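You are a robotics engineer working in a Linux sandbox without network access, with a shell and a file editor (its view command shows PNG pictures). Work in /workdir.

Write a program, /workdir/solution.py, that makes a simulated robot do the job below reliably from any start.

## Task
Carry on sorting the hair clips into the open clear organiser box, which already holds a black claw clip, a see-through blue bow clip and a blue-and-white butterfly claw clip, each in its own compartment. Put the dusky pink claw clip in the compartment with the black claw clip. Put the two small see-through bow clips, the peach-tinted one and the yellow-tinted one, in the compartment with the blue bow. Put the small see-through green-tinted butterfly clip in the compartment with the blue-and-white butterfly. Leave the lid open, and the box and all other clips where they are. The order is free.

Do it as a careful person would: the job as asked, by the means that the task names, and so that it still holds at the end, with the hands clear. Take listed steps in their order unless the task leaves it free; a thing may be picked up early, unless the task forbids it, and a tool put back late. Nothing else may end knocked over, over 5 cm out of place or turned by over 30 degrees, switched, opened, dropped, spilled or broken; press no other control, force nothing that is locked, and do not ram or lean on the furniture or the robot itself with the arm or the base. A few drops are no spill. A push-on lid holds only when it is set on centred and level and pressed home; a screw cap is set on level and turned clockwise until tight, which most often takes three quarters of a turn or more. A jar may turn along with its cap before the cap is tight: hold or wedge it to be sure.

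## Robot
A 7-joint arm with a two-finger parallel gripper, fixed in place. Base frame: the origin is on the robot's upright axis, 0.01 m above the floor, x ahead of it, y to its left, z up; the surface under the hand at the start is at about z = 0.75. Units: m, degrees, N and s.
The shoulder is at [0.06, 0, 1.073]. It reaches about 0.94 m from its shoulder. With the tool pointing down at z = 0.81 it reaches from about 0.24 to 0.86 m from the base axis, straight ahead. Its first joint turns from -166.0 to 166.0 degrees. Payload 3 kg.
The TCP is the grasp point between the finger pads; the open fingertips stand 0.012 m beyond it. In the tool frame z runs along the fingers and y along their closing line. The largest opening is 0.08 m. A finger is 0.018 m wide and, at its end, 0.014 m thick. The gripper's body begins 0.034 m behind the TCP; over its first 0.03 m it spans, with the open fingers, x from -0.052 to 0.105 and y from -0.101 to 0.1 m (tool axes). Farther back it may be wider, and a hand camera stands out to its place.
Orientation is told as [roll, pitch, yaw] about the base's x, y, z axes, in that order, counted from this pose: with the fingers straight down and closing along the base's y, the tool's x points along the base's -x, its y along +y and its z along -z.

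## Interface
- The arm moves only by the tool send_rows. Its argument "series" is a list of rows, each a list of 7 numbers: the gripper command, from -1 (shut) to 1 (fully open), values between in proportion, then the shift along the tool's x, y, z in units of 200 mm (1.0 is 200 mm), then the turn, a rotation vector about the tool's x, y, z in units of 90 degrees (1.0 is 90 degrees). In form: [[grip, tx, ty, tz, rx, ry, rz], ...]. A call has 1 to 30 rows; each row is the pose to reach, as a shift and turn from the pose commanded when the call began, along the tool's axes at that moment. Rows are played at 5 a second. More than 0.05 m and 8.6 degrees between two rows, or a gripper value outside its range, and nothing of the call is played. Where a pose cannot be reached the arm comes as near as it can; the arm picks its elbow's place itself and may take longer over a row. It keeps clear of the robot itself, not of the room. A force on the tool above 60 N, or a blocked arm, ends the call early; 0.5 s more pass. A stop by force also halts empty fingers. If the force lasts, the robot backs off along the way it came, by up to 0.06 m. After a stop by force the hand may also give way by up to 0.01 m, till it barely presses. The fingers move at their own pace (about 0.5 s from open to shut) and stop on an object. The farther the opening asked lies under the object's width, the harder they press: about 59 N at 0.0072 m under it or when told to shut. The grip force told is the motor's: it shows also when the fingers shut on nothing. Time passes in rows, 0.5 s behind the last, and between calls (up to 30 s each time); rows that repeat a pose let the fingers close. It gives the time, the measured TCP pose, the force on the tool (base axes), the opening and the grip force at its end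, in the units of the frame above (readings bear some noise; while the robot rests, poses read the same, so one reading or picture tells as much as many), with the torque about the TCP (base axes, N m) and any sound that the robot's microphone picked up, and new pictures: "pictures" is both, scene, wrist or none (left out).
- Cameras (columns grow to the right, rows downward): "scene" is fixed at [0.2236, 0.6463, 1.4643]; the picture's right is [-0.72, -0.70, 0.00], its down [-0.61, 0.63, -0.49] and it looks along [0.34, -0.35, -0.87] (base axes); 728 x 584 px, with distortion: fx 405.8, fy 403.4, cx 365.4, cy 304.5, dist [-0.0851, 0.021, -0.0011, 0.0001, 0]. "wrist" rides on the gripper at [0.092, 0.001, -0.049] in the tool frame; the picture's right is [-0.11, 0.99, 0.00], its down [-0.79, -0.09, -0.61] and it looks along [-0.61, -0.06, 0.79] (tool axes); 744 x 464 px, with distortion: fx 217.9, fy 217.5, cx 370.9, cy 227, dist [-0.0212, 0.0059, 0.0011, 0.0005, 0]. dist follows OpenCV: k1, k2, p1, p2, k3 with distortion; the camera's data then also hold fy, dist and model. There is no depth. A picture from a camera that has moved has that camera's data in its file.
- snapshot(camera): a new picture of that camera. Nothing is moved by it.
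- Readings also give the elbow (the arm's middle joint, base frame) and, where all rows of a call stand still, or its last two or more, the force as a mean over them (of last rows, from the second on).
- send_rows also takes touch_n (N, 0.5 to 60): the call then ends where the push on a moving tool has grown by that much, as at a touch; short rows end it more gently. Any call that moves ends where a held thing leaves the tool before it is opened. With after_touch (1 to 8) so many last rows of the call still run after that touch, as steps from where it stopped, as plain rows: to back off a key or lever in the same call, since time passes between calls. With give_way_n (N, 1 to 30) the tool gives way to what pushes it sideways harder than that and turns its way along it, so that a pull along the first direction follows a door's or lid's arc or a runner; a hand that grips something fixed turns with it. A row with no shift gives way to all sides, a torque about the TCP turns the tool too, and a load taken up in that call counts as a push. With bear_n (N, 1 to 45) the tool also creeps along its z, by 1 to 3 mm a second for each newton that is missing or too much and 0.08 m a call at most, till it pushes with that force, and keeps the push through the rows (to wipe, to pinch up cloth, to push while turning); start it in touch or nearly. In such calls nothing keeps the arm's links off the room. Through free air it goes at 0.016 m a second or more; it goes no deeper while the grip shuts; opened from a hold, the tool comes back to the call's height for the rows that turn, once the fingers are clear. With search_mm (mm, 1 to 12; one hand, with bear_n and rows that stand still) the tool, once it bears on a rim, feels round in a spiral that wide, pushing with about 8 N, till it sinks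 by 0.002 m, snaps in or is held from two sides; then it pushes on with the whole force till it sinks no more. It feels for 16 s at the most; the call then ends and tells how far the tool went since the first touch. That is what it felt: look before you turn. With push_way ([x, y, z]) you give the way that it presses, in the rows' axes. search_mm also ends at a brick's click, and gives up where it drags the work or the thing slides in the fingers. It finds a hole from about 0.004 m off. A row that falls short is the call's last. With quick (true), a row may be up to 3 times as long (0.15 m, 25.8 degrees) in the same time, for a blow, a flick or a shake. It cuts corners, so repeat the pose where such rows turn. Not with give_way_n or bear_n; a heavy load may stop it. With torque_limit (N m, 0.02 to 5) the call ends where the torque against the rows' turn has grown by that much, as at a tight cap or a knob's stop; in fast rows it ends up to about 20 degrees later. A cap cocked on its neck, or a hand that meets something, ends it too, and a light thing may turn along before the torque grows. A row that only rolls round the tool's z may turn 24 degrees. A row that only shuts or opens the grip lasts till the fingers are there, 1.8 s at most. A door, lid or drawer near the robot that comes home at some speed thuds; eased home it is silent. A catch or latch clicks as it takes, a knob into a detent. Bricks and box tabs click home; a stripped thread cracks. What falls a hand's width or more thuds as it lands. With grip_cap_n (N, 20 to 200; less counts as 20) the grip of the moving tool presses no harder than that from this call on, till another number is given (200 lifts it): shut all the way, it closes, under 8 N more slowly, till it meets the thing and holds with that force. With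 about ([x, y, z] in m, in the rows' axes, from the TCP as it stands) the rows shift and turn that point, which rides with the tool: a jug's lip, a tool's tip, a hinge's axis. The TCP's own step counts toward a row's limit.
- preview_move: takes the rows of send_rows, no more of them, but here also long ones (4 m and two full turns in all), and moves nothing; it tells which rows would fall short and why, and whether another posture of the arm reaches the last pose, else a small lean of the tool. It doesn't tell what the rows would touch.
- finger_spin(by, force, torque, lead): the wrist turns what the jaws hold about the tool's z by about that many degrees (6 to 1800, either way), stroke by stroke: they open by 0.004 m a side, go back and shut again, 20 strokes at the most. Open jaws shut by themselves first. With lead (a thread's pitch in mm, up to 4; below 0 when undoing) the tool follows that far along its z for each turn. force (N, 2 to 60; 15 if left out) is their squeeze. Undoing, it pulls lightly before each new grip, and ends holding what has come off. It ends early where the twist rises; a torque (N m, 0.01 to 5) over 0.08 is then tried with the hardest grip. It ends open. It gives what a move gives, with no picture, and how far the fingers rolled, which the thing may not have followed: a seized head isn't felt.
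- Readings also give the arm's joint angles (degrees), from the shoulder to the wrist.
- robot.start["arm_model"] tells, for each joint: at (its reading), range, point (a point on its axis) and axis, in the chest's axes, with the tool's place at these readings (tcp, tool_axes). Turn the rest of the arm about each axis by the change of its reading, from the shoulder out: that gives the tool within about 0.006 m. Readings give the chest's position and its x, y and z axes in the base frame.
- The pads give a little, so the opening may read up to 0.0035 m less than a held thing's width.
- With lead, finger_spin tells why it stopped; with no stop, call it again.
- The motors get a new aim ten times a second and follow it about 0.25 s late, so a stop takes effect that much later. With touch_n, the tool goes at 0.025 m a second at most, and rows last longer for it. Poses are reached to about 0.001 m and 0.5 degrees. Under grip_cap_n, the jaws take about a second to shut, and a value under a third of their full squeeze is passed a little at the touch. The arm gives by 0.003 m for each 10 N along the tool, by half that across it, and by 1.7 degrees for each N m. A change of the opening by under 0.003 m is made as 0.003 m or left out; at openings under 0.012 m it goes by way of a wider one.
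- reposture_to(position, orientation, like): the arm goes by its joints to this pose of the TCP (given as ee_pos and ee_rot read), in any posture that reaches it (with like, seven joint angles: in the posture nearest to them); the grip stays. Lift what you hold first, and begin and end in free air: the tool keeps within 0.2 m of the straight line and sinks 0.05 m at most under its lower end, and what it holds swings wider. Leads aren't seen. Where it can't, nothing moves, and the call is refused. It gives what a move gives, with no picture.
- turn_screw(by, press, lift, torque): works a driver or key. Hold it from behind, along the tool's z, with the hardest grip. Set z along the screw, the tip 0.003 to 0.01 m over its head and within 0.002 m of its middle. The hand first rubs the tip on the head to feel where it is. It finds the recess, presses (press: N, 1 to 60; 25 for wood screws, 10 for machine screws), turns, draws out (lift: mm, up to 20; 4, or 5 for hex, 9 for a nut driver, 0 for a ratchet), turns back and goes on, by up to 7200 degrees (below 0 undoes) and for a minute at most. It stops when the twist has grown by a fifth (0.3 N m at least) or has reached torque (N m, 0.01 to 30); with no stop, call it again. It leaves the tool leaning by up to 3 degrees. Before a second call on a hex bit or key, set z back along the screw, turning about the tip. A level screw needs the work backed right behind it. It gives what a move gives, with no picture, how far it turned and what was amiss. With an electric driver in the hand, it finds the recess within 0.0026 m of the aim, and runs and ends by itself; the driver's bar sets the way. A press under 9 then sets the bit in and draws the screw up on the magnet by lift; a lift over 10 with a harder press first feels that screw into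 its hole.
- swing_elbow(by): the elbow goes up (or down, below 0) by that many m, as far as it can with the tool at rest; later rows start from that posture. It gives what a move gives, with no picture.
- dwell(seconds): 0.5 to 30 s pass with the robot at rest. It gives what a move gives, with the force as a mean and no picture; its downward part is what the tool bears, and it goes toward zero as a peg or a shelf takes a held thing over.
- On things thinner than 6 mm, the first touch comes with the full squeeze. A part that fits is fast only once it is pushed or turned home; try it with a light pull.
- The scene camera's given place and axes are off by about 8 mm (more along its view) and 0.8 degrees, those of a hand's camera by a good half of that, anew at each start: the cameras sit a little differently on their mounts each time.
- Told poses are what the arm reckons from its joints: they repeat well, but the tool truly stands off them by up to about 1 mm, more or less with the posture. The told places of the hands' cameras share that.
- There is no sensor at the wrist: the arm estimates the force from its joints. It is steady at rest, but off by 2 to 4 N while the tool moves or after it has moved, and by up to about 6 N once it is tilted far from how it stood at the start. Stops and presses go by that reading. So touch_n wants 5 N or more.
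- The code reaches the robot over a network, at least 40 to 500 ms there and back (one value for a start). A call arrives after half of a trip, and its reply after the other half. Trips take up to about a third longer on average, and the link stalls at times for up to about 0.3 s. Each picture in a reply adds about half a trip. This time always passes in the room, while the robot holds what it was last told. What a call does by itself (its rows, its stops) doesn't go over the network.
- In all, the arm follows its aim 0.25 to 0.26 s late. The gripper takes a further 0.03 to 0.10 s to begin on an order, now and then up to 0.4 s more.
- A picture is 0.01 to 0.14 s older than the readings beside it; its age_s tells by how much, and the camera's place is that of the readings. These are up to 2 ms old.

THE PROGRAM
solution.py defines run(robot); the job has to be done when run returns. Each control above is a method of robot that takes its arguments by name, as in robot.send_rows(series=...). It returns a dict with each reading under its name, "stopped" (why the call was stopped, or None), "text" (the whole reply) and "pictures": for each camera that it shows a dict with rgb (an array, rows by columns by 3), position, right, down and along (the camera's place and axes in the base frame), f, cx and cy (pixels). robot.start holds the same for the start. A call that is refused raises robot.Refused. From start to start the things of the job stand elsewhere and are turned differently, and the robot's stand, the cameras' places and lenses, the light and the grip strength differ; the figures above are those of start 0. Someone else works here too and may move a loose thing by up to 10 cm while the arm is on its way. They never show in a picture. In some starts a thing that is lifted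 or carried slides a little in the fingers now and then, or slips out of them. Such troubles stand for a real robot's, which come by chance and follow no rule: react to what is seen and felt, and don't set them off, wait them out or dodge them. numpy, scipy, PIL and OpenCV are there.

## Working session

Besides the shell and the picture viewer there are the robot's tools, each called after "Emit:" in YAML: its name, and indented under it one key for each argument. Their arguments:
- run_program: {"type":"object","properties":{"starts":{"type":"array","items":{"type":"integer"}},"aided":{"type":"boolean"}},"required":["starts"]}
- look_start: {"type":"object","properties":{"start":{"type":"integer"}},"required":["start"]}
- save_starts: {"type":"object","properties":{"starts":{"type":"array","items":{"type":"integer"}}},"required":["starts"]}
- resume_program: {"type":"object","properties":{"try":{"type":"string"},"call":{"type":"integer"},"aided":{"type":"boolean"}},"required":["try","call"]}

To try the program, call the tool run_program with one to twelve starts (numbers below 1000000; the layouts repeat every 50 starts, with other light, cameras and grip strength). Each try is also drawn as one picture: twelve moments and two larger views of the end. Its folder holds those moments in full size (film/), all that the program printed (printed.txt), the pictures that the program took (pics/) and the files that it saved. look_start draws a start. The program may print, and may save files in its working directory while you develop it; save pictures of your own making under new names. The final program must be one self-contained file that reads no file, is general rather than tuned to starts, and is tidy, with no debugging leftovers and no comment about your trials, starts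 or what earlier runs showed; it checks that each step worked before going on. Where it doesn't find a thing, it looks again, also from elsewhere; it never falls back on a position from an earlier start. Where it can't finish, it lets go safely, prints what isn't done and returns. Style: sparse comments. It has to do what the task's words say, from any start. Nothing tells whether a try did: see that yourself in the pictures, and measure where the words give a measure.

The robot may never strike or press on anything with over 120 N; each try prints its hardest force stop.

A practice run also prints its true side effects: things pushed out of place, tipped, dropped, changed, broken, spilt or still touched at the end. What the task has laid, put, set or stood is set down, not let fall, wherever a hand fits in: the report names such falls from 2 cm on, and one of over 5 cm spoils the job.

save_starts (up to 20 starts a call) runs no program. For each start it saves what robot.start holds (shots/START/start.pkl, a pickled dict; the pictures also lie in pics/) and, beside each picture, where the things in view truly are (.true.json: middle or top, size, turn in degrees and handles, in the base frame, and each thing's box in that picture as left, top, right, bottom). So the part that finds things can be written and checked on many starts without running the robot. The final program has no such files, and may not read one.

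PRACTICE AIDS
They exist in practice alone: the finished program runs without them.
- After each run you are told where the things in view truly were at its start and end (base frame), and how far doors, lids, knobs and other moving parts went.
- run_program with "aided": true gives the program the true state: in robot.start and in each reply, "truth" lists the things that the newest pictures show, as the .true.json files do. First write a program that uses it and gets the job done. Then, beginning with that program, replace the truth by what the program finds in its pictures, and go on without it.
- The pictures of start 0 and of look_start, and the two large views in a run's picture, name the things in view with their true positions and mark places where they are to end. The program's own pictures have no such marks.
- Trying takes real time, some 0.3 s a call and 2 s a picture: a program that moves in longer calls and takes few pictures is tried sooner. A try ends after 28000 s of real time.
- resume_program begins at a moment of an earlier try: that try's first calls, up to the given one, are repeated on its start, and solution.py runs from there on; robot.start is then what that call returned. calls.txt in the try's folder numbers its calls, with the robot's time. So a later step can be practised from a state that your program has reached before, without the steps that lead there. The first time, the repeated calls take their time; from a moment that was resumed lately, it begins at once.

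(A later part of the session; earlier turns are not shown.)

Emit:
run_program:
  starts: [213,224,225,226,227,228,229,60]
  aided: true

```text
start 213: the program ran to its end; ended at 913 s after 615 calls; force stops 0; side effects: box latch was changed; claw pink was dropped, not set down; pink claw hair clip was let fall 5 cm into its place; green butterfly hair clip was let fall 3 cm into its place; picture: runs/036_start213/film.png
truly, at the start (base frame, m): pink claw hair clip middle [0.614, 0.496, 0.774], turned -18.0 degrees; organiser box first compartment top [0.73, 0.409, 0.771], turned -77.0 degrees; peach bow hair clip middle [0.525, 0.404, 0.774], turned 2.0 degrees; organiser box third compartment top [0.747, 0.336, 0.771], turned -77.0 degrees; green butterfly hair clip middle [0.618, 0.627, 0.774], turned 116.0 degrees; organiser box fifth compartment top [0.764, 0.263, 0.771], turned -77.0 degrees; yellow bow hair clip middle [0.62, 0.711, 0.774], turned -125.0 degrees
truly, at the end (base frame, m): pink claw hair clip middle [0.54, 0.414, 0.774], turned 67.0 degrees; organiser box first compartment top [0.733, 0.419, 0.771], turned -81.0 degrees; peach bow hair clip middle [0.733, 0.35, 0.777], turned 10.0 degrees; organiser box third compartment top [0.744, 0.345, 0.771], turned -81.0 degrees; green butterfly hair clip middle [0.731, 0.266, 0.778], turned -54.0 degrees; organiser box fifth compartment top [0.755, 0.271, 0.771], turned -81.0 degrees; yellow bow hair clip middle [0.718, 0.334, 0.779], turned -172.0 degrees; clear organiser box middle [0.744, 0.326, 0.795], turned -81.0 degrees; blue bow hair clip middle [0.769, 0.348, 0.778], turned 34.0 degrees; blue butterfly claw hair clip jaw middle [0.77, 0.272, 0.794],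 turned to -0.0 degrees (shut 0.0, open 52.0); yellow box handle middle [0.825, 0.338, 0.798], turned to 1.2 degrees (shut 0.0, open 90.0); black claw hair clip jaw middle [0.754, 0.422, 0.785], turned to -0.0 degrees (shut 0.0, open 52.0); organiser box lid middle [0.85, 0.342, 0.799], turned to 194.0 degrees (shut 0.0, open 194.0); blue butterfly claw hair clip middle [0.77, 0.272, 0.78], turned -101.0 degrees; black claw hair clip middle [0.752, 0.422, 0.776], turned -84.0 degrees; frosted flat hair clip jaw middle [0.663, 0.238, 0.773], turned to -0.0 degrees (shut 0.0, open 26.0)
truly, parts that move: pink plush hair clip jaw turns from 0 (shut) to 24 (open) degrees: -0 at the start, -0 to -0 on the way, -0 at the end; pink flat hair clip jaw turns from 0 (shut) to 26 (open) degrees: -0 at the start, -0 to -0 on the way, -0 at the end; frosted flat hair clip jaw turns from 0 (shut) to 26 (open) degrees: -0 at the start, -0 to -0 on the way, -0 at the end; blue flat hair clip jaw turns from 0 (shut) to 26 (open) degrees: -0 at the start, -0 to -0 on the way, -0 at the end; blue butterfly claw hair clip jaw turns from 0 (shut) to 52 (open) degrees: -0 at the start, -0 to -0 on the way, -0 at the end; yellow box handle turns from 0 (shut) to 90 (open) degrees: 0.3 at the start, 0.3 to 1.2 on the way, 1.2 at the end; organiser box lid turns from 0 (shut) to 194 (open) degrees: 194 at the start, 194 to 194 on the way, 194 at the end; organiser box latch turns from 0 (shut) to 100 (open) degrees: 70 at the start, 70 to 70 on the way, 70 at the end
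Trying again: the clip does not go in
Trying again: the clip does not go in
Trying again: the clip does not go in
Trying again: the clip has slipped out
Trying again: the clip does not go in
Trying again: the clip does not go in

start 224: the program ran to its end; ended at 475 s after 269 calls; force stops 0; side effects: pink claw hair clip was let fall 3 cm into its place; green butterfly hair clip was let fall 3 cm into its place; picture: runs/036_start224/film.png
truly, at the start (base frame, m): pink claw hair clip middle [0.674, 0.354, 0.769], turned -20.0 degrees; peach bow hair clip middle [0.507, 0.212, 0.77], turned 10.0 degrees; organiser box third compartment top [0.74, 0.163, 0.766], turned -92.0 degrees; green butterfly hair clip middle [0.691, 0.56, 0.77], turned 16.0 degrees; organiser box fifth compartment top [0.738, 0.088, 0.766], turned -92.0 degrees; yellow bow hair clip middle [0.736, 0.575, 0.77], turned -96.0 degrees; cream spotted bow hair clip middle [0.527, 0.127, 0.772], turned -6.0 degrees; pink bear hair clip middle [0.556, 0.157, 0.771], turned -94.0 degrees; silver bow hair clip middle [0.556, 0.066, 0.77], turned -35.0 degrees; long pale pink hair clip middle [0.574, 0.135, 0.769], turned -4.0 degrees; blue star hair clip middle [0.577, 0.196, 0.77], turned -64.0 degrees; lilac flower hair clip middle [0.603, 0.132, 0.776], turned 7.0 degrees; black flat hair clip jaw middle [0.6, 0.178, 0.777], turned to -0.0 degrees (shut 0.0, open 26.0); pink flat hair clip jaw middle [0.604, 0.08, 0.775], turned to -0.0 degrees (shut 0.0, open 26.0); pink flat hair clip middle [0.598, 0.085, 0.77], turned 140.0 degrees; blue flat hair clip middle [0.591, 0.076, 0.764], turned 162.0 degrees
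truly, at the end (base frame, m): pink claw hair clip middle [0.736, 0.23, 0.783], turned -22.0 degrees; organiser box first compartment top [0.743, 0.238, 0.766], turned -92.0 degrees; peach bow hair clip middle [0.73, 0.163, 0.773], turned -9.0 degrees; organiser box third compartment top [0.74, 0.163, 0.766], turned -92.0 degrees; green butterfly hair clip middle [0.717, 0.088, 0.774], turned 154.0 degrees; organiser box fifth compartment top [0.738, 0.088, 0.766], turned -92.0 degrees; yellow bow hair clip middle [0.732, 0.157, 0.782], turned 22.0 degrees; blue butterfly claw hair clip jaw middle [0.753, 0.087, 0.79], turned to -0.0 degrees (shut 0.0, open 52.0); clear organiser box middle [0.736, 0.145, 0.791], turned -92.0 degrees; blue butterfly claw hair clip middle [0.752, 0.087, 0.776], turned -112.0 degrees; yellow box handle middle [0.819, 0.142, 0.794], turned to 0.3 degrees (shut 0.0, open 90.0); blue bow hair clip middle [0.759, 0.164, 0.779], turned -100.0 degrees; organiser box lid middle [0.844, 0.141, 0.795], turned to 194.0 degrees (shut 0.0, open 194.0); pink plush hair clip jaw middle [0.656, -0.031, 0.797], turned to -0.0 degrees (shut 0.0, open 24.0); pink plush hair clip middle [0.66, -0.031, 0.793], turned -2.0 degrees; pink plush middle [0.664, -0.021, 0.776]
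truly, parts that move: black flat hair clip jaw turns from 0 (shut) to 26 (open) degrees: -0 at the start, -0 to -0 on the way, -0 at the end; pink flat hair clip jaw turns from 0 (shut) to 26 (open) degrees: -0 at the start, -0 to -0 on the way, -0 at the end; frosted flat hair clip jaw turns from 0 (shut) to 26 (open) degrees: -0 at the start, -0 to -0 on the way, -0 at the end; blue butterfly claw hair clip jaw turns from 0 (shut) to 52 (open) degrees: -0 at the start, -0 to -0 on the way, -0 at the end; yellow box handle turns from 0 (shut) to 90 (open) degrees: 0.3 at the start, 0.3 to 0.3 on the way, 0.3 at the end; organiser box lid turns from 0 (shut) to 194 (open) degrees: 194 at the start, 194 to 194 on the way, 194 at the end; black claw hair clip jaw turns from 0 (shut) to 52 (open) degrees: -0 at the start, -0 to -0 on the way, -0 at the end; organiser box latch turns from 0 (shut) to 100 (open) degrees: 70 at the start, 70 to 70 on the way, 70 at the end
Trying again: the clip has slipped out

start 225: the program ran to its end; ended at 510 s after 304 calls; force stops 1, the hardest at 60 N; side effects: none; picture: runs/036_start225/film.png
truly, at the start (base frame, m): pink claw hair clip middle [0.788, -0.138, 0.767], turned -61.0 degrees; organiser box first compartment top [0.786, -0.258, 0.764], turned -133.0 degrees; peach bow hair clip middle [0.736, 0.012, 0.768], turned -50.0 degrees; organiser box third compartment top [0.735, -0.313, 0.764], turned -133.0 degrees; green butterfly hair clip middle [0.945, -0.019, 0.768], turned -7.0 degrees; organiser box fifth compartment top [0.684, -0.368, 0.764], turned -133.0 degrees; yellow bow hair clip middle [0.704, -0.094, 0.768], turned 52.0 degrees; cream spotted bow hair clip middle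 [0.537, -0.221, 0.77], turned -42.0 degrees; cream spotted bow hair clip jaw middle [0.535, -0.217, 0.764], turned to -0.0 degrees (shut 0.0, open 24.0); pink bear hair clip middle [0.578, -0.214, 0.769], turned -130.0 degrees; silver bow hair clip middle [0.504, -0.245, 0.768], turned -46.0 degrees; silver bow hair clip jaw middle [0.502, -0.243, 0.762], turned to -0.0 degrees (shut 0.0, open 24.0); long pale pink hair clip middle [0.58, -0.242, 0.767], turned -40.0 degrees; blue star hair clip middle [0.61, -0.234, 0.768], turned -140.0 degrees; long pale pink hair clip jaw middle [0.579, -0.242, 0.762], turned to -0.0 degrees (shut 0.0, open 24.0); black flat hair clip jaw middle [0.635, -0.223, 0.772], turned to -0.0 degrees (shut 0.0, open 26.0)
truly, at the end (base frame, m): pink claw hair clip middle [0.779, -0.25, 0.77], turned 138.0 degrees; organiser box first compartment top [0.786, -0.257, 0.764], turned -133.0 degrees; peach bow hair clip middle [0.732, -0.312, 0.78], turned 156.0 degrees; organiser box third compartment top [0.735, -0.313, 0.764], turned -133.0 degrees; green butterfly hair clip middle [0.665, -0.35, 0.769], turned 100.0 degrees; organiser box fifth compartment top [0.684, -0.368, 0.764], turned -133.0 degrees; yellow bow hair clip middle [0.721, -0.302, 0.771], turned -32.0 degrees; blue butterfly claw hair clip jaw middle [0.695, -0.378, 0.788], turned to -0.0 degrees (shut 0.0, open 52.0); clear organiser box middle [0.72, -0.324, 0.789], turned -133.0 degrees; blue butterfly claw hair clip middle [0.695, -0.379, 0.774], turned -153.0 degrees; yellow box handle middle [0.781, -0.38, 0.792], turned to 0.3 degrees (shut 0.0, open 90.0); blue bow hair clip middle [0.75, -0.325, 0.777], turned -140.0 degrees; organiser box lid middle [0.799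, -0.397, 0.793], turned to 194.0 degrees (shut 0.0, open 194.0); pink plush hair clip jaw middle [0.548, -0.425, 0.795], turned to -0.0 degrees (shut 0.0, open 24.0); pink plush hair clip middle [0.552, -0.427, 0.791], turned -38.0 degrees; frosted flat hair clip jaw middle [0.66, -0.252, 0.767], turned to -0.0 degrees (shut 0.0, open 26.0)
truly, parts that move: cream spotted bow hair clip jaw turns from 0 (shut) to 24 (open) degrees: -0 at the start, -0 to -0 on the way, -0 at the end; silver bow hair clip jaw turns from 0 (shut) to 24 (open) degrees: -0 at the start, -0 to -0 on the way, -0 at the end; long pale pink hair clip jaw turns from 0 (shut) to 24 (open) degrees: -0 at the start, -0 to -0 on the way, -0 at the end; black flat hair clip jaw turns from 0 (shut) to 26 (open) degrees: -0 at the start, -0 to -0 on the way, -0 at the end; pink claw hair clip jaw turns from 0 (shut) to 52 (open) degrees: -0 at the start, -0 to -0 on the way, -0 at the end; yellow bow hair clip jaw turns from 0 (shut) to 24 (open) degrees: -0 at the start, -0 to -0 on the way, -0 at the end; clear shell hair clip jaw turns from 0 (shut) to 24 (open) degrees: -0 at the start, -0 to -0 on the way, -0 at the end; frosted flat hair clip jaw turns from 0 (shut) to 26 (open) degrees: -0 at the start, -0 to -0 on the way, -0 at the end
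Trying again: the clip has slipped out
Trying again: the clip has slipped out
Trying again: the clip has slipped out
Trying again: the clip has slipped out

start 226: the program ran to its end; ended at 354 s after 202 calls; force stops 0; side effects: none; picture: runs/036_start226/film.png
truly, at the start (base frame, m): pink claw hair clip middle [0.652, 0.079, 0.772], turned -17.0 degrees; organiser box first compartment top [0.702, -0.009, 0.769], turned -78.0 degrees; peach bow hair clip middle [0.583, 0.258, 0.773], turned 155.0 degrees; organiser box third compartment top [0.718, -0.083, 0.769], turned -78.0 degrees; green butterfly hair clip middle [0.683, 0.182, 0.773], turned -151.0 degrees; organiser box fifth compartment top [0.733, -0.156, 0.769], turned -78.0 degrees; yellow bow hair clip middle [0.696, 0.346, 0.773], turned -29.0 degrees; pink flat hair clip jaw middle [0.529, -0.189, 0.778], turned to -0.0 degrees (shut 0.0, open 26.0); pink flat hair clip middle [0.523, -0.192, 0.773], turned -155.0 degrees; cream spotted bow hair clip middle [0.513, -0.148, 0.775], turned 2.0 degrees; silver bow hair clip middle [0.465, -0.122, 0.773], turned -2.0 degrees; blue flat hair clip jaw middle [0.533, -0.196, 0.772], turned to -0.0 degrees (shut 0.0, open 26.0); blue flat hair clip middle [0.528, -0.202, 0.767], turned -133.0 degrees; white plush rabbit middle [0.568, -0.309, 0.783]; pink bear hair clip middle [0.539, -0.115, 0.774], turned -88.0 degrees; long pale pink hair clip middle [0.56, -0.135, 0.772], turned 2.0 degrees
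truly, at the end (base frame, m): pink claw hair clip middle [0.686, -0.013, 0.775], turned 13.0 degrees; organiser box first compartment top [0.694, -0.009, 0.769], turned -76.0 degrees; peach bow hair clip middle [0.705, -0.082, 0.776], turned -141.0 degrees; organiser box third compartment top [0.712, -0.082, 0.769], turned -76.0 degrees; green butterfly hair clip middle [0.716, -0.161, 0.783], turned 169.0 degrees; organiser box fifth compartment top [0.73, -0.155, 0.769], turned -76.0 degrees; yellow bow hair clip middle [0.712, -0.09, 0.785], turned 19.0 degrees; blue butterfly claw hair clip jaw middle [0.745, -0.152, 0.793], turned to -0.0 degrees (shut 0.0, open 52.0); clear organiser box middle [0.713, -0.101, 0.794], turned -76.0 degrees; blue butterfly claw hair clip middle [0.745, -0.152, 0.779], turned -96.0 degrees; yellow box handle middle [0.794, -0.081, 0.797], turned to 0.4 degrees (shut 0.0, open 90.0); blue bow hair clip middle [0.731, -0.076, 0.782], turned -83.0 degrees; organiser box lid middle [0.818, -0.075, 0.798], turned to 194.0 degrees (shut 0.0, open 194.0); pink plush hair clip jaw middle [0.659, -0.292, 0.8], turned to -0.0 degrees (shut 0.0, open 24.0); pink plush hair clip middle [0.663, -0.291, 0.796], turned 4.0 degrees; lilac flower hair clip middle [0.589, -0.135, 0.779], turned 13.0 degrees
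truly, parts that move: pink flat hair clip jaw turns from 0 (shut) to 26 (open) degrees: -0 at the start, -0 to -0 on the way, -0 at the end; blue flat hair clip jaw turns from 0 (shut) to 26 (open) degrees: -0 at the start, -0 to -0 on the way, -0 at the end; pink claw hair clip jaw turns from 0 (shut) to 52 (open) degrees: -0 at the start, -0 to -0 on the way, -0 at the end; black claw hair clip jaw turns from 0 (shut) to 52 (open) degrees: -0 at the start, -0 to -0 on the way, -0 at the end; black flat hair clip jaw turns from 0 (shut) to 26 (open) degrees: -0 at the start, -0 to -0 on the way, -0 at the end; yellow box handle turns from 0 (shut) to 90 (open) degrees: 0.3 at the start, 0.3 to 0.4 on the way, 0.4 at the end; blue butterfly claw hair clip jaw turns from 0 (shut) to 52 (open) degrees: -0 at the start, -0 to -0 on the way, -0 at the end; organiser box lid turns from 0 (shut) to 194 (open) degrees: 194 at the start, 194 to 194 on the way, 194 at the end

start 227: the program ran to its end; ended at 384 s after 213 calls; force stops 0; side effects: none; picture: runs/036_start227/film.png
truly, at the start (base frame, m): pink claw hair clip middle [0.469, -0.594, 0.76], turned -102.0 degrees; organiser box first compartment top [0.376, -0.679, 0.757], turned -171.0 degrees; peach bow hair clip middle [0.461, -0.455, 0.761], turned -19.0 degrees; organiser box third compartment top [0.302, -0.691, 0.757], turned -171.0 degrees; green butterfly hair clip middle [0.566, -0.607, 0.761], turned -50.0 degrees; organiser box fifth compartment top [0.228, -0.703, 0.757], turned -171.0 degrees; yellow bow hair clip middle [0.506, -0.398, 0.761], turned -81.0 degrees; pink flat hair clip jaw middle [0.154, -0.542, 0.766], turned to -0.0 degrees (shut 0.0,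 open 26.0); pink flat hair clip middle [0.154, -0.535, 0.76], turned 88.0 degrees; white plush rabbit middle [0.049, -0.554, 0.771]; blue flat hair clip jaw middle [0.146, -0.542, 0.759], turned to -0.0 degrees (shut 0.0, open 26.0); silver bow hair clip middle [0.167, -0.432, 0.761], turned -78.0 degrees; cream spotted bow hair clip middle [0.206, -0.489, 0.763], turned -86.0 degrees; blue flat hair clip middle [0.143, -0.534, 0.755], turned 111.0 degrees; pink plush hair clip jaw middle [0.072, -0.643, 0.788], turned to -0.0 degrees (shut 0.0, open 24.0); lilac flower hair clip middle [0.224, -0.563, 0.767], turned -73.0 degrees
truly, at the end (base frame, m): pink claw hair clip middle [0.372, -0.673, 0.763], turned -84.0 degrees; organiser box first compartment top [0.375, -0.679, 0.757], turned -171.0 degrees; peach bow hair clip middle [0.302, -0.68, 0.763], turned -88.0 degrees; organiser box third compartment top [0.301, -0.69, 0.757], turned -171.0 degrees; green butterfly hair clip middle [0.224, -0.685, 0.762], turned -2.0 degrees; organiser box fifth compartment top [0.227, -0.702, 0.757], turned -171.0 degrees; yellow bow hair clip middle [0.288, -0.686, 0.77], turned -81.0 degrees; blue butterfly claw hair clip jaw middle [0.228, -0.717, 0.781], turned to -0.0 degrees (shut 0.0, open 52.0); clear organiser box middle [0.282, -0.69, 0.782], turned -171.0 degrees; blue butterfly claw hair clip middle [0.228, -0.717, 0.767], turned 169.0 degrees; yellow bow hair clip jaw middle [0.294, -0.685, 0.77], turned to -0.0 degrees (shut 0.0, open 24.0); yellow box handle middle [0.294, -0.772, 0.785], turned to 0.4 degrees (shut 0.0, open 90.0); blue bow hair clip middle [0.305, -0.712, 0.77], turned -176.0 degrees; organiser box lid middle [0.298, -0.796, 0.786],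 turned to 194.0 degrees (shut 0.0, open 194.0); frosted flat hair clip jaw middle [0.221, -0.593, 0.759], turned to -0.0 degrees (shut 0.0, open 26.0); frosted flat hair clip middle [0.216, -0.587, 0.755], turned 134.0 degrees
truly, parts that move: pink flat hair clip jaw turns from 0 (shut) to 26 (open) degrees: -0 at the start, -0 to -0 on the way, -0 at the end; blue flat hair clip jaw turns from 0 (shut) to 26 (open) degrees: -0 at the start, -0 to -0 on the way, -0 at the end; pink plush hair clip jaw turns from 0 (shut) to 24 (open) degrees: -0 at the start, -0 to -0 on the way, -0 at the end; yellow bow hair clip jaw turns from 0 (shut) to 24 (open) degrees: -0 at the start, -0 to -0 on the way, -0 at the end; clear shell hair clip jaw turns from 0 (shut) to 24 (open) degrees: -0 at the start, -0 to -0 on the way, -0 at the end; pink claw hair clip jaw turns from 0 (shut) to 52 (open) degrees: -0 at the start, -0 to -0 on the way, -0 at the end; black claw hair clip jaw turns from 0 (shut) to 52 (open) degrees: -0 at the start, -0 to -0 on the way, -0 at the end; black flat hair clip jaw turns from 0 (shut) to 26 (open) degrees: -0 at the start, -0 to -0 on the way, -0 at the end

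start 228: the program ran to its end; ended at 386 s after 233 calls; force stops 0; side effects: clip yellow was dropped, not set down; yellow bow hair clip was let fall 6 cm into its place; picture: runs/036_start228/film.png
truly, at the start (base frame, m): pink claw hair clip middle [0.676, 0.119, 0.756], turned -28.0 degrees; organiser box first compartment top [0.77, 0.0, 0.753], turned -104.0 degrees; peach bow hair clip middle [0.537, 0.265, 0.756], turned -133.0 degrees; organiser box third compartment top [0.752, -0.072, 0.753], turned -104.0 degrees; green butterfly hair clip middle [0.768, 0.272, 0.756], turned 107.0 degrees; organiser box fifth compartment top [0.733, -0.145, 0.753], turned -104.0 degrees; yellow bow hair clip middle [0.463, 0.084, 0.756], turned 89.0 degrees; cream spotted bow hair clip middle [0.522, -0.106, 0.759], turned -5.0 degrees; silver bow hair clip middle [0.514, -0.168, 0.757], turned 10.0 degrees; pink bear hair clip middle [0.55, -0.077, 0.758], turned -93.0 degrees; long pale pink hair clip middle [0.569, -0.098, 0.756], turned -3.0 degrees; blue star hair clip middle [0.586, -0.073, 0.757], turned -103.0 degrees; lilac flower hair clip middle [0.598, -0.101, 0.763], turned 8.0 degrees; black flat hair clip jaw middle [0.599, -0.051, 0.761], turned to -0.0 degrees (shut 0.0, open 26.0); black flat hair clip middle [0.603, -0.058, 0.758], turned -44.0 degrees; pink flat hair clip jaw middle [0.596, -0.142, 0.762], turned to -0.0 degrees (shut 0.0, open 26.0)
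truly, at the end (base frame, m): pink claw hair clip middle [0.762, 0.002, 0.759], turned -13.0 degrees; organiser box first compartment top [0.77, 0.001, 0.753], turned -104.0 degrees; peach bow hair clip middle [0.743, -0.07, 0.759], turned -24.0 degrees; organiser box third compartment top [0.752, -0.071, 0.753], turned -104.0 degrees; green butterfly hair clip middle [0.71, -0.132, 0.76], turned -4.0 degrees; organiser box fifth compartment top [0.733, -0.144, 0.753], turned -104.0 degrees; yellow bow hair clip middle [0.625, 0.024, 0.754], turned -16.0 degrees; blue butterfly claw hair clip jaw middle [0.748, -0.148, 0.776], turned to -0.0 degrees (shut 0.0, open 52.0); clear organiser box middle [0.744, -0.089, 0.777], turned -104.0 degrees; blue butterfly claw hair clip middle [0.747, -0.149, 0.763], turned -124.0 degrees; yellow box handle middle [0.824, -0.109, 0.781], turned to 0.3 degrees (shut 0.0, open 90.0); blue bow hair clip middle [0.77, -0.075, 0.766], turned -113.0 degrees; organiser box lid middle [0.848, -0.115, 0.781], turned to 194.0 degrees (shut 0.0, open 194.0); frosted flat hair clip jaw middle [0.637, -0.132, 0.755], turned to -0.0 degrees (shut 0.0, open 26.0); pink plush hair clip jaw middle [0.653, -0.263, 0.784], turned to -0.0 degrees (shut 0.0, open 24.0); frosted flat hair clip middle [0.634, -0.139, 0.751], turned -109.0 degrees
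truly, parts that move: black flat hair clip jaw turns from 0 (shut) to 26 (open) degrees: -0 at the start, -0 to -0 on the way, -0 at the end; pink flat hair clip jaw turns from 0 (shut) to 26 (open) degrees: -0 at the start, -0 to -0 on the way, -0 at the end; pink claw hair clip jaw turns from 0 (shut) to 52 (open) degrees: -0 at the start, -0 to -0 on the way, -0 at the end; black claw hair clip jaw turns from 0 (shut) to 52 (open) degrees: -0 at the start, -0 to -0 on the way, -0 at the end; blue star hair clip jaw turns from 0 (shut) to 24 (open) degrees: -0 at the start, -0 to -0 on the way, -0 at the end; blue butterfly claw hair clip jaw turns from 0 (shut) to 52 (open) degrees: -0 at the start, -0 to -0 on the way, -0 at the end; yellow box handle turns from 0 (shut) to 90 (open) degrees: 0.3 at the start, 0.3 to 0.3 on the way, 0.3 at the end; organiser box lid turns from 0 (shut) to 194 (open) degrees: 194 at the start, 194 to 194 on the way, 194 at the end
Trying again: the clip has slipped out
Trying again: the fingers shut on nothing

start 229: the program ran to its end; ended at 359 s after 222 calls; force stops 0; side effects: green butterfly hair clip was let fall 3 cm into its place; picture: runs/036_start229/film.png
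truly, at the start (base frame, m): pink claw hair clip middle [0.705, 0.238, 0.76], turned -32.0 degrees; organiser box first compartment top [0.795, 0.174, 0.756], turned -88.0 degrees; peach bow hair clip middle [0.781, 0.23, 0.76], turned -88.0 degrees; organiser box third compartment top [0.797, 0.099, 0.756], turned -88.0 degrees; green butterfly hair clip middle [0.605, 0.233, 0.76], turned 129.0 degrees; organiser box fifth compartment top [0.799, 0.024, 0.756], turned -88.0 degrees; yellow bow hair clip middle [0.542, 0.355, 0.76], turned 17.0 degrees; silver bow hair clip middle [0.537, -0.025, 0.76], turned -84.0 degrees; cream spotted bow hair clip middle [0.58, 0.016, 0.762], turned -2.0 degrees; pink bear hair clip middle [0.607, 0.048, 0.761], turned -89.0 degrees; long pale pink hair clip middle [0.627, 0.028, 0.76], turned 1.0 degrees; blue star hair clip middle [0.643, 0.054, 0.76], turned -100.0 degrees; black flat hair clip jaw middle [0.654, 0.077, 0.764], turned to -0.0 degrees (shut 0.0, open 26.0); lilac flower hair clip middle [0.656, 0.027, 0.766], turned 12.0 degrees; black flat hair clip middle [0.658, 0.07, 0.761], turned -39.0 degrees; frosted flat hair clip jaw middle [0.692, 0.044, 0.759], turned to -0.0 degrees (shut 0.0, open 26.0)
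truly, at the end (base frame, m): pink claw hair clip middle [0.787, 0.172, 0.763], turned 0.0 degrees; organiser box first compartment top [0.795, 0.174, 0.756], turned -88.0 degrees; peach bow hair clip middle [0.784, 0.105, 0.77], turned 96.0 degrees; organiser box third compartment top [0.797, 0.099, 0.756], turned -88.0 degrees; green butterfly hair clip middle [0.77, 0.024, 0.763], turned -28.0 degrees; organiser box fifth compartment top [0.799, 0.024, 0.756], turned -88.0 degrees; yellow bow hair clip middle [0.785, 0.094, 0.763], turned 10.0 degrees; blue butterfly claw hair clip jaw middle [0.814, 0.024, 0.78], turned to -0.0 degrees (shut 0.0, open 52.0); clear organiser box middle [0.794, 0.08, 0.781], turned -88.0 degrees; blue butterfly claw hair clip middle [0.814, 0.023, 0.766], turned -108.0 degrees; yellow box handle middle [0.877, 0.083, 0.785], turned to 0.3 degrees (shut 0.0, open 90.0); blue bow hair clip middle [0.816, 0.101, 0.769], turned -95.0 degrees; organiser box lid middle [0.902, 0.083, 0.785], turned to 194.0 degrees (shut 0.0, open 194.0); frosted flat hair clip jaw middle [0.692, 0.044, 0.759], turned to -0.0 degrees (shut 0.0, open 26.0); frosted flat hair clip middle [0.688, 0.038, 0.755], turned -126.0 degrees; pink flat hair clip jaw middle [0.675, -0.028, 0.765], turned to -0.0 degrees (shut 0.0, open 26.0)
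truly, parts that move: black flat hair clip jaw turns from 0 (shut) to 26 (open) degrees: -0 at the start, -0 to -0 on the way, -0 at the end; frosted flat hair clip jaw turns from 0 (shut) to 26 (open) degrees: -0 at the start, -0 to -0 on the way, -0 at the end; pink claw hair clip jaw turns from 0 (shut) to 52 (open) degrees: -0 at the start, -0 to -0 on the way, -0 at the end; blue star hair clip jaw turns from 0 (shut) to 24 (open) degrees: -0 at the start, -0 to -0 on the way, -0 at the end; lilac flower hair clip jaw turns from 0 (shut) to 24 (open) degrees: -0 at the start, -0 to -0 on the way, -0 at the end; blue butterfly claw hair clip jaw turns from 0 (shut) to 52 (open) degrees: -0 at the start, -0 to -0 on the way, -0 at the end; yellow box handle turns from 0 (shut) to 90 (open) degrees: 0.3 at the start, 0.3 to 0.3 on the way, 0.3 at the end; organiser box lid turns from 0 (shut) to 194 (open) degrees: 194 at the start, 194 to 194 on the way, 194 at the end
Trying again: the fingers shut on nothing

start 60: the program ran to its end; ended at 380 s after 199 calls; force stops 0; side effects: green butterfly hair clip was let fall 2 cm into its place; picture: runs/036_start60/film.png
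truly, at the start (base frame, m): pink claw hair clip middle [0.659, 0.388, 0.764], turned -21.0 degrees; organiser box first compartment top [0.734, 0.274, 0.761], turned -82.0 degrees; peach bow hair clip middle [0.556, 0.377, 0.765], turned 114.0 degrees; organiser box third compartment top [0.745, 0.2, 0.761], turned -82.0 degrees; green butterfly hair clip middle [0.576, 0.557, 0.765], turned 37.0 degrees; organiser box fifth compartment top [0.756, 0.126, 0.761], turned -82.0 degrees; yellow bow hair clip middle [0.487, 0.436, 0.765], turned -61.0 degrees; clear shell hair clip middle [0.631, 0.505, 0.765], turned -96.0 degrees; pink claw hair clip jaw middle [0.66, 0.391, 0.778], turned to -0.0 degrees (shut 0.0, open 52.0); pink bear hair clip middle [0.552, 0.187, 0.766], turned -90.0 degrees; cream spotted bow hair clip middle [0.525, 0.156, 0.767], turned -2.0 degrees; black flat hair clip jaw middle [0.6, 0.215, 0.769], turned to -0.0 degrees (shut 0.0, open 26.0)
truly, at the end (base frame, m): pink claw hair clip middle [0.728, 0.272, 0.767], turned 9.0 degrees; organiser box first compartment top [0.734, 0.274, 0.761], turned -82.0 degrees; peach bow hair clip middle [0.741, 0.198, 0.768], turned -114.0 degrees; organiser box third compartment top [0.745, 0.2, 0.761], turned -82.0 degrees; green butterfly hair clip middle [0.742, 0.129, 0.774], turned 28.0 degrees; organiser box fifth compartment top [0.756, 0.126, 0.761], turned -82.0 degrees; yellow bow hair clip middle [0.729, 0.199, 0.774], turned -7.0 degrees; blue butterfly claw hair clip jaw middle [0.771, 0.128, 0.785], turned to -0.0 degrees (shut 0.0, open 52.0); clear organiser box middle [0.744, 0.181, 0.786], turned -82.0 degrees; blue butterfly claw hair clip middle [0.771, 0.127, 0.771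], turned -102.0 degrees; yellow box handle middle [0.826, 0.193, 0.789], turned to 0.3 degrees (shut 0.0, open 90.0); blue bow hair clip middle [0.763, 0.204, 0.774], turned -89.0 degrees; organiser box lid middle [0.851, 0.197, 0.79], turned to 194.0 degrees (shut 0.0, open 194.0); pink plush hair clip jaw middle [0.664, 0.006, 0.792], turned to -0.0 degrees (shut 0.0, open 24.0); pink plush hair clip middle [0.668, 0.006, 0.788], turned 1.0 degrees; pink plush middle [0.671, 0.016, 0.771]
truly, parts that move: pink claw hair clip jaw turns from 0 (shut) to 52 (open) degrees: -0 at the start, -0 to -0 on the way, -0 at the end; black flat hair clip jaw turns from 0 (shut) to 26 (open) degrees: -0 at the start, -0 to -0 on the way, -0 at the end; frosted flat hair clip jaw turns from 0 (shut) to 26 (open) degrees: -0 at the start, -0 to -0 on the way, -0 at the end; blue butterfly claw hair clip jaw turns from 0 (shut) to 52 (open) degrees: -0 at the start, -0 to -0 on the way, -0 at the end; pink flat hair clip jaw turns from 0 (shut) to 26 (open) degrees: -0 at the start, -0 to -0 on the way, -0 at the end; pink plush hair clip jaw turns from 0 (shut) to 24 (open) degrees: -0 at the start, -0 to -0 on the way, -0 at the end; blue flat hair clip jaw turns from 0 (shut) to 26 (open) degrees: -0 at the start, -0 to -0 on the way, -0 at the end; blue star hair clip jaw turns from 0 (shut) to 24 (open) degrees: -0 at the start, -0 to -0 on the way, -0 at the end
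```

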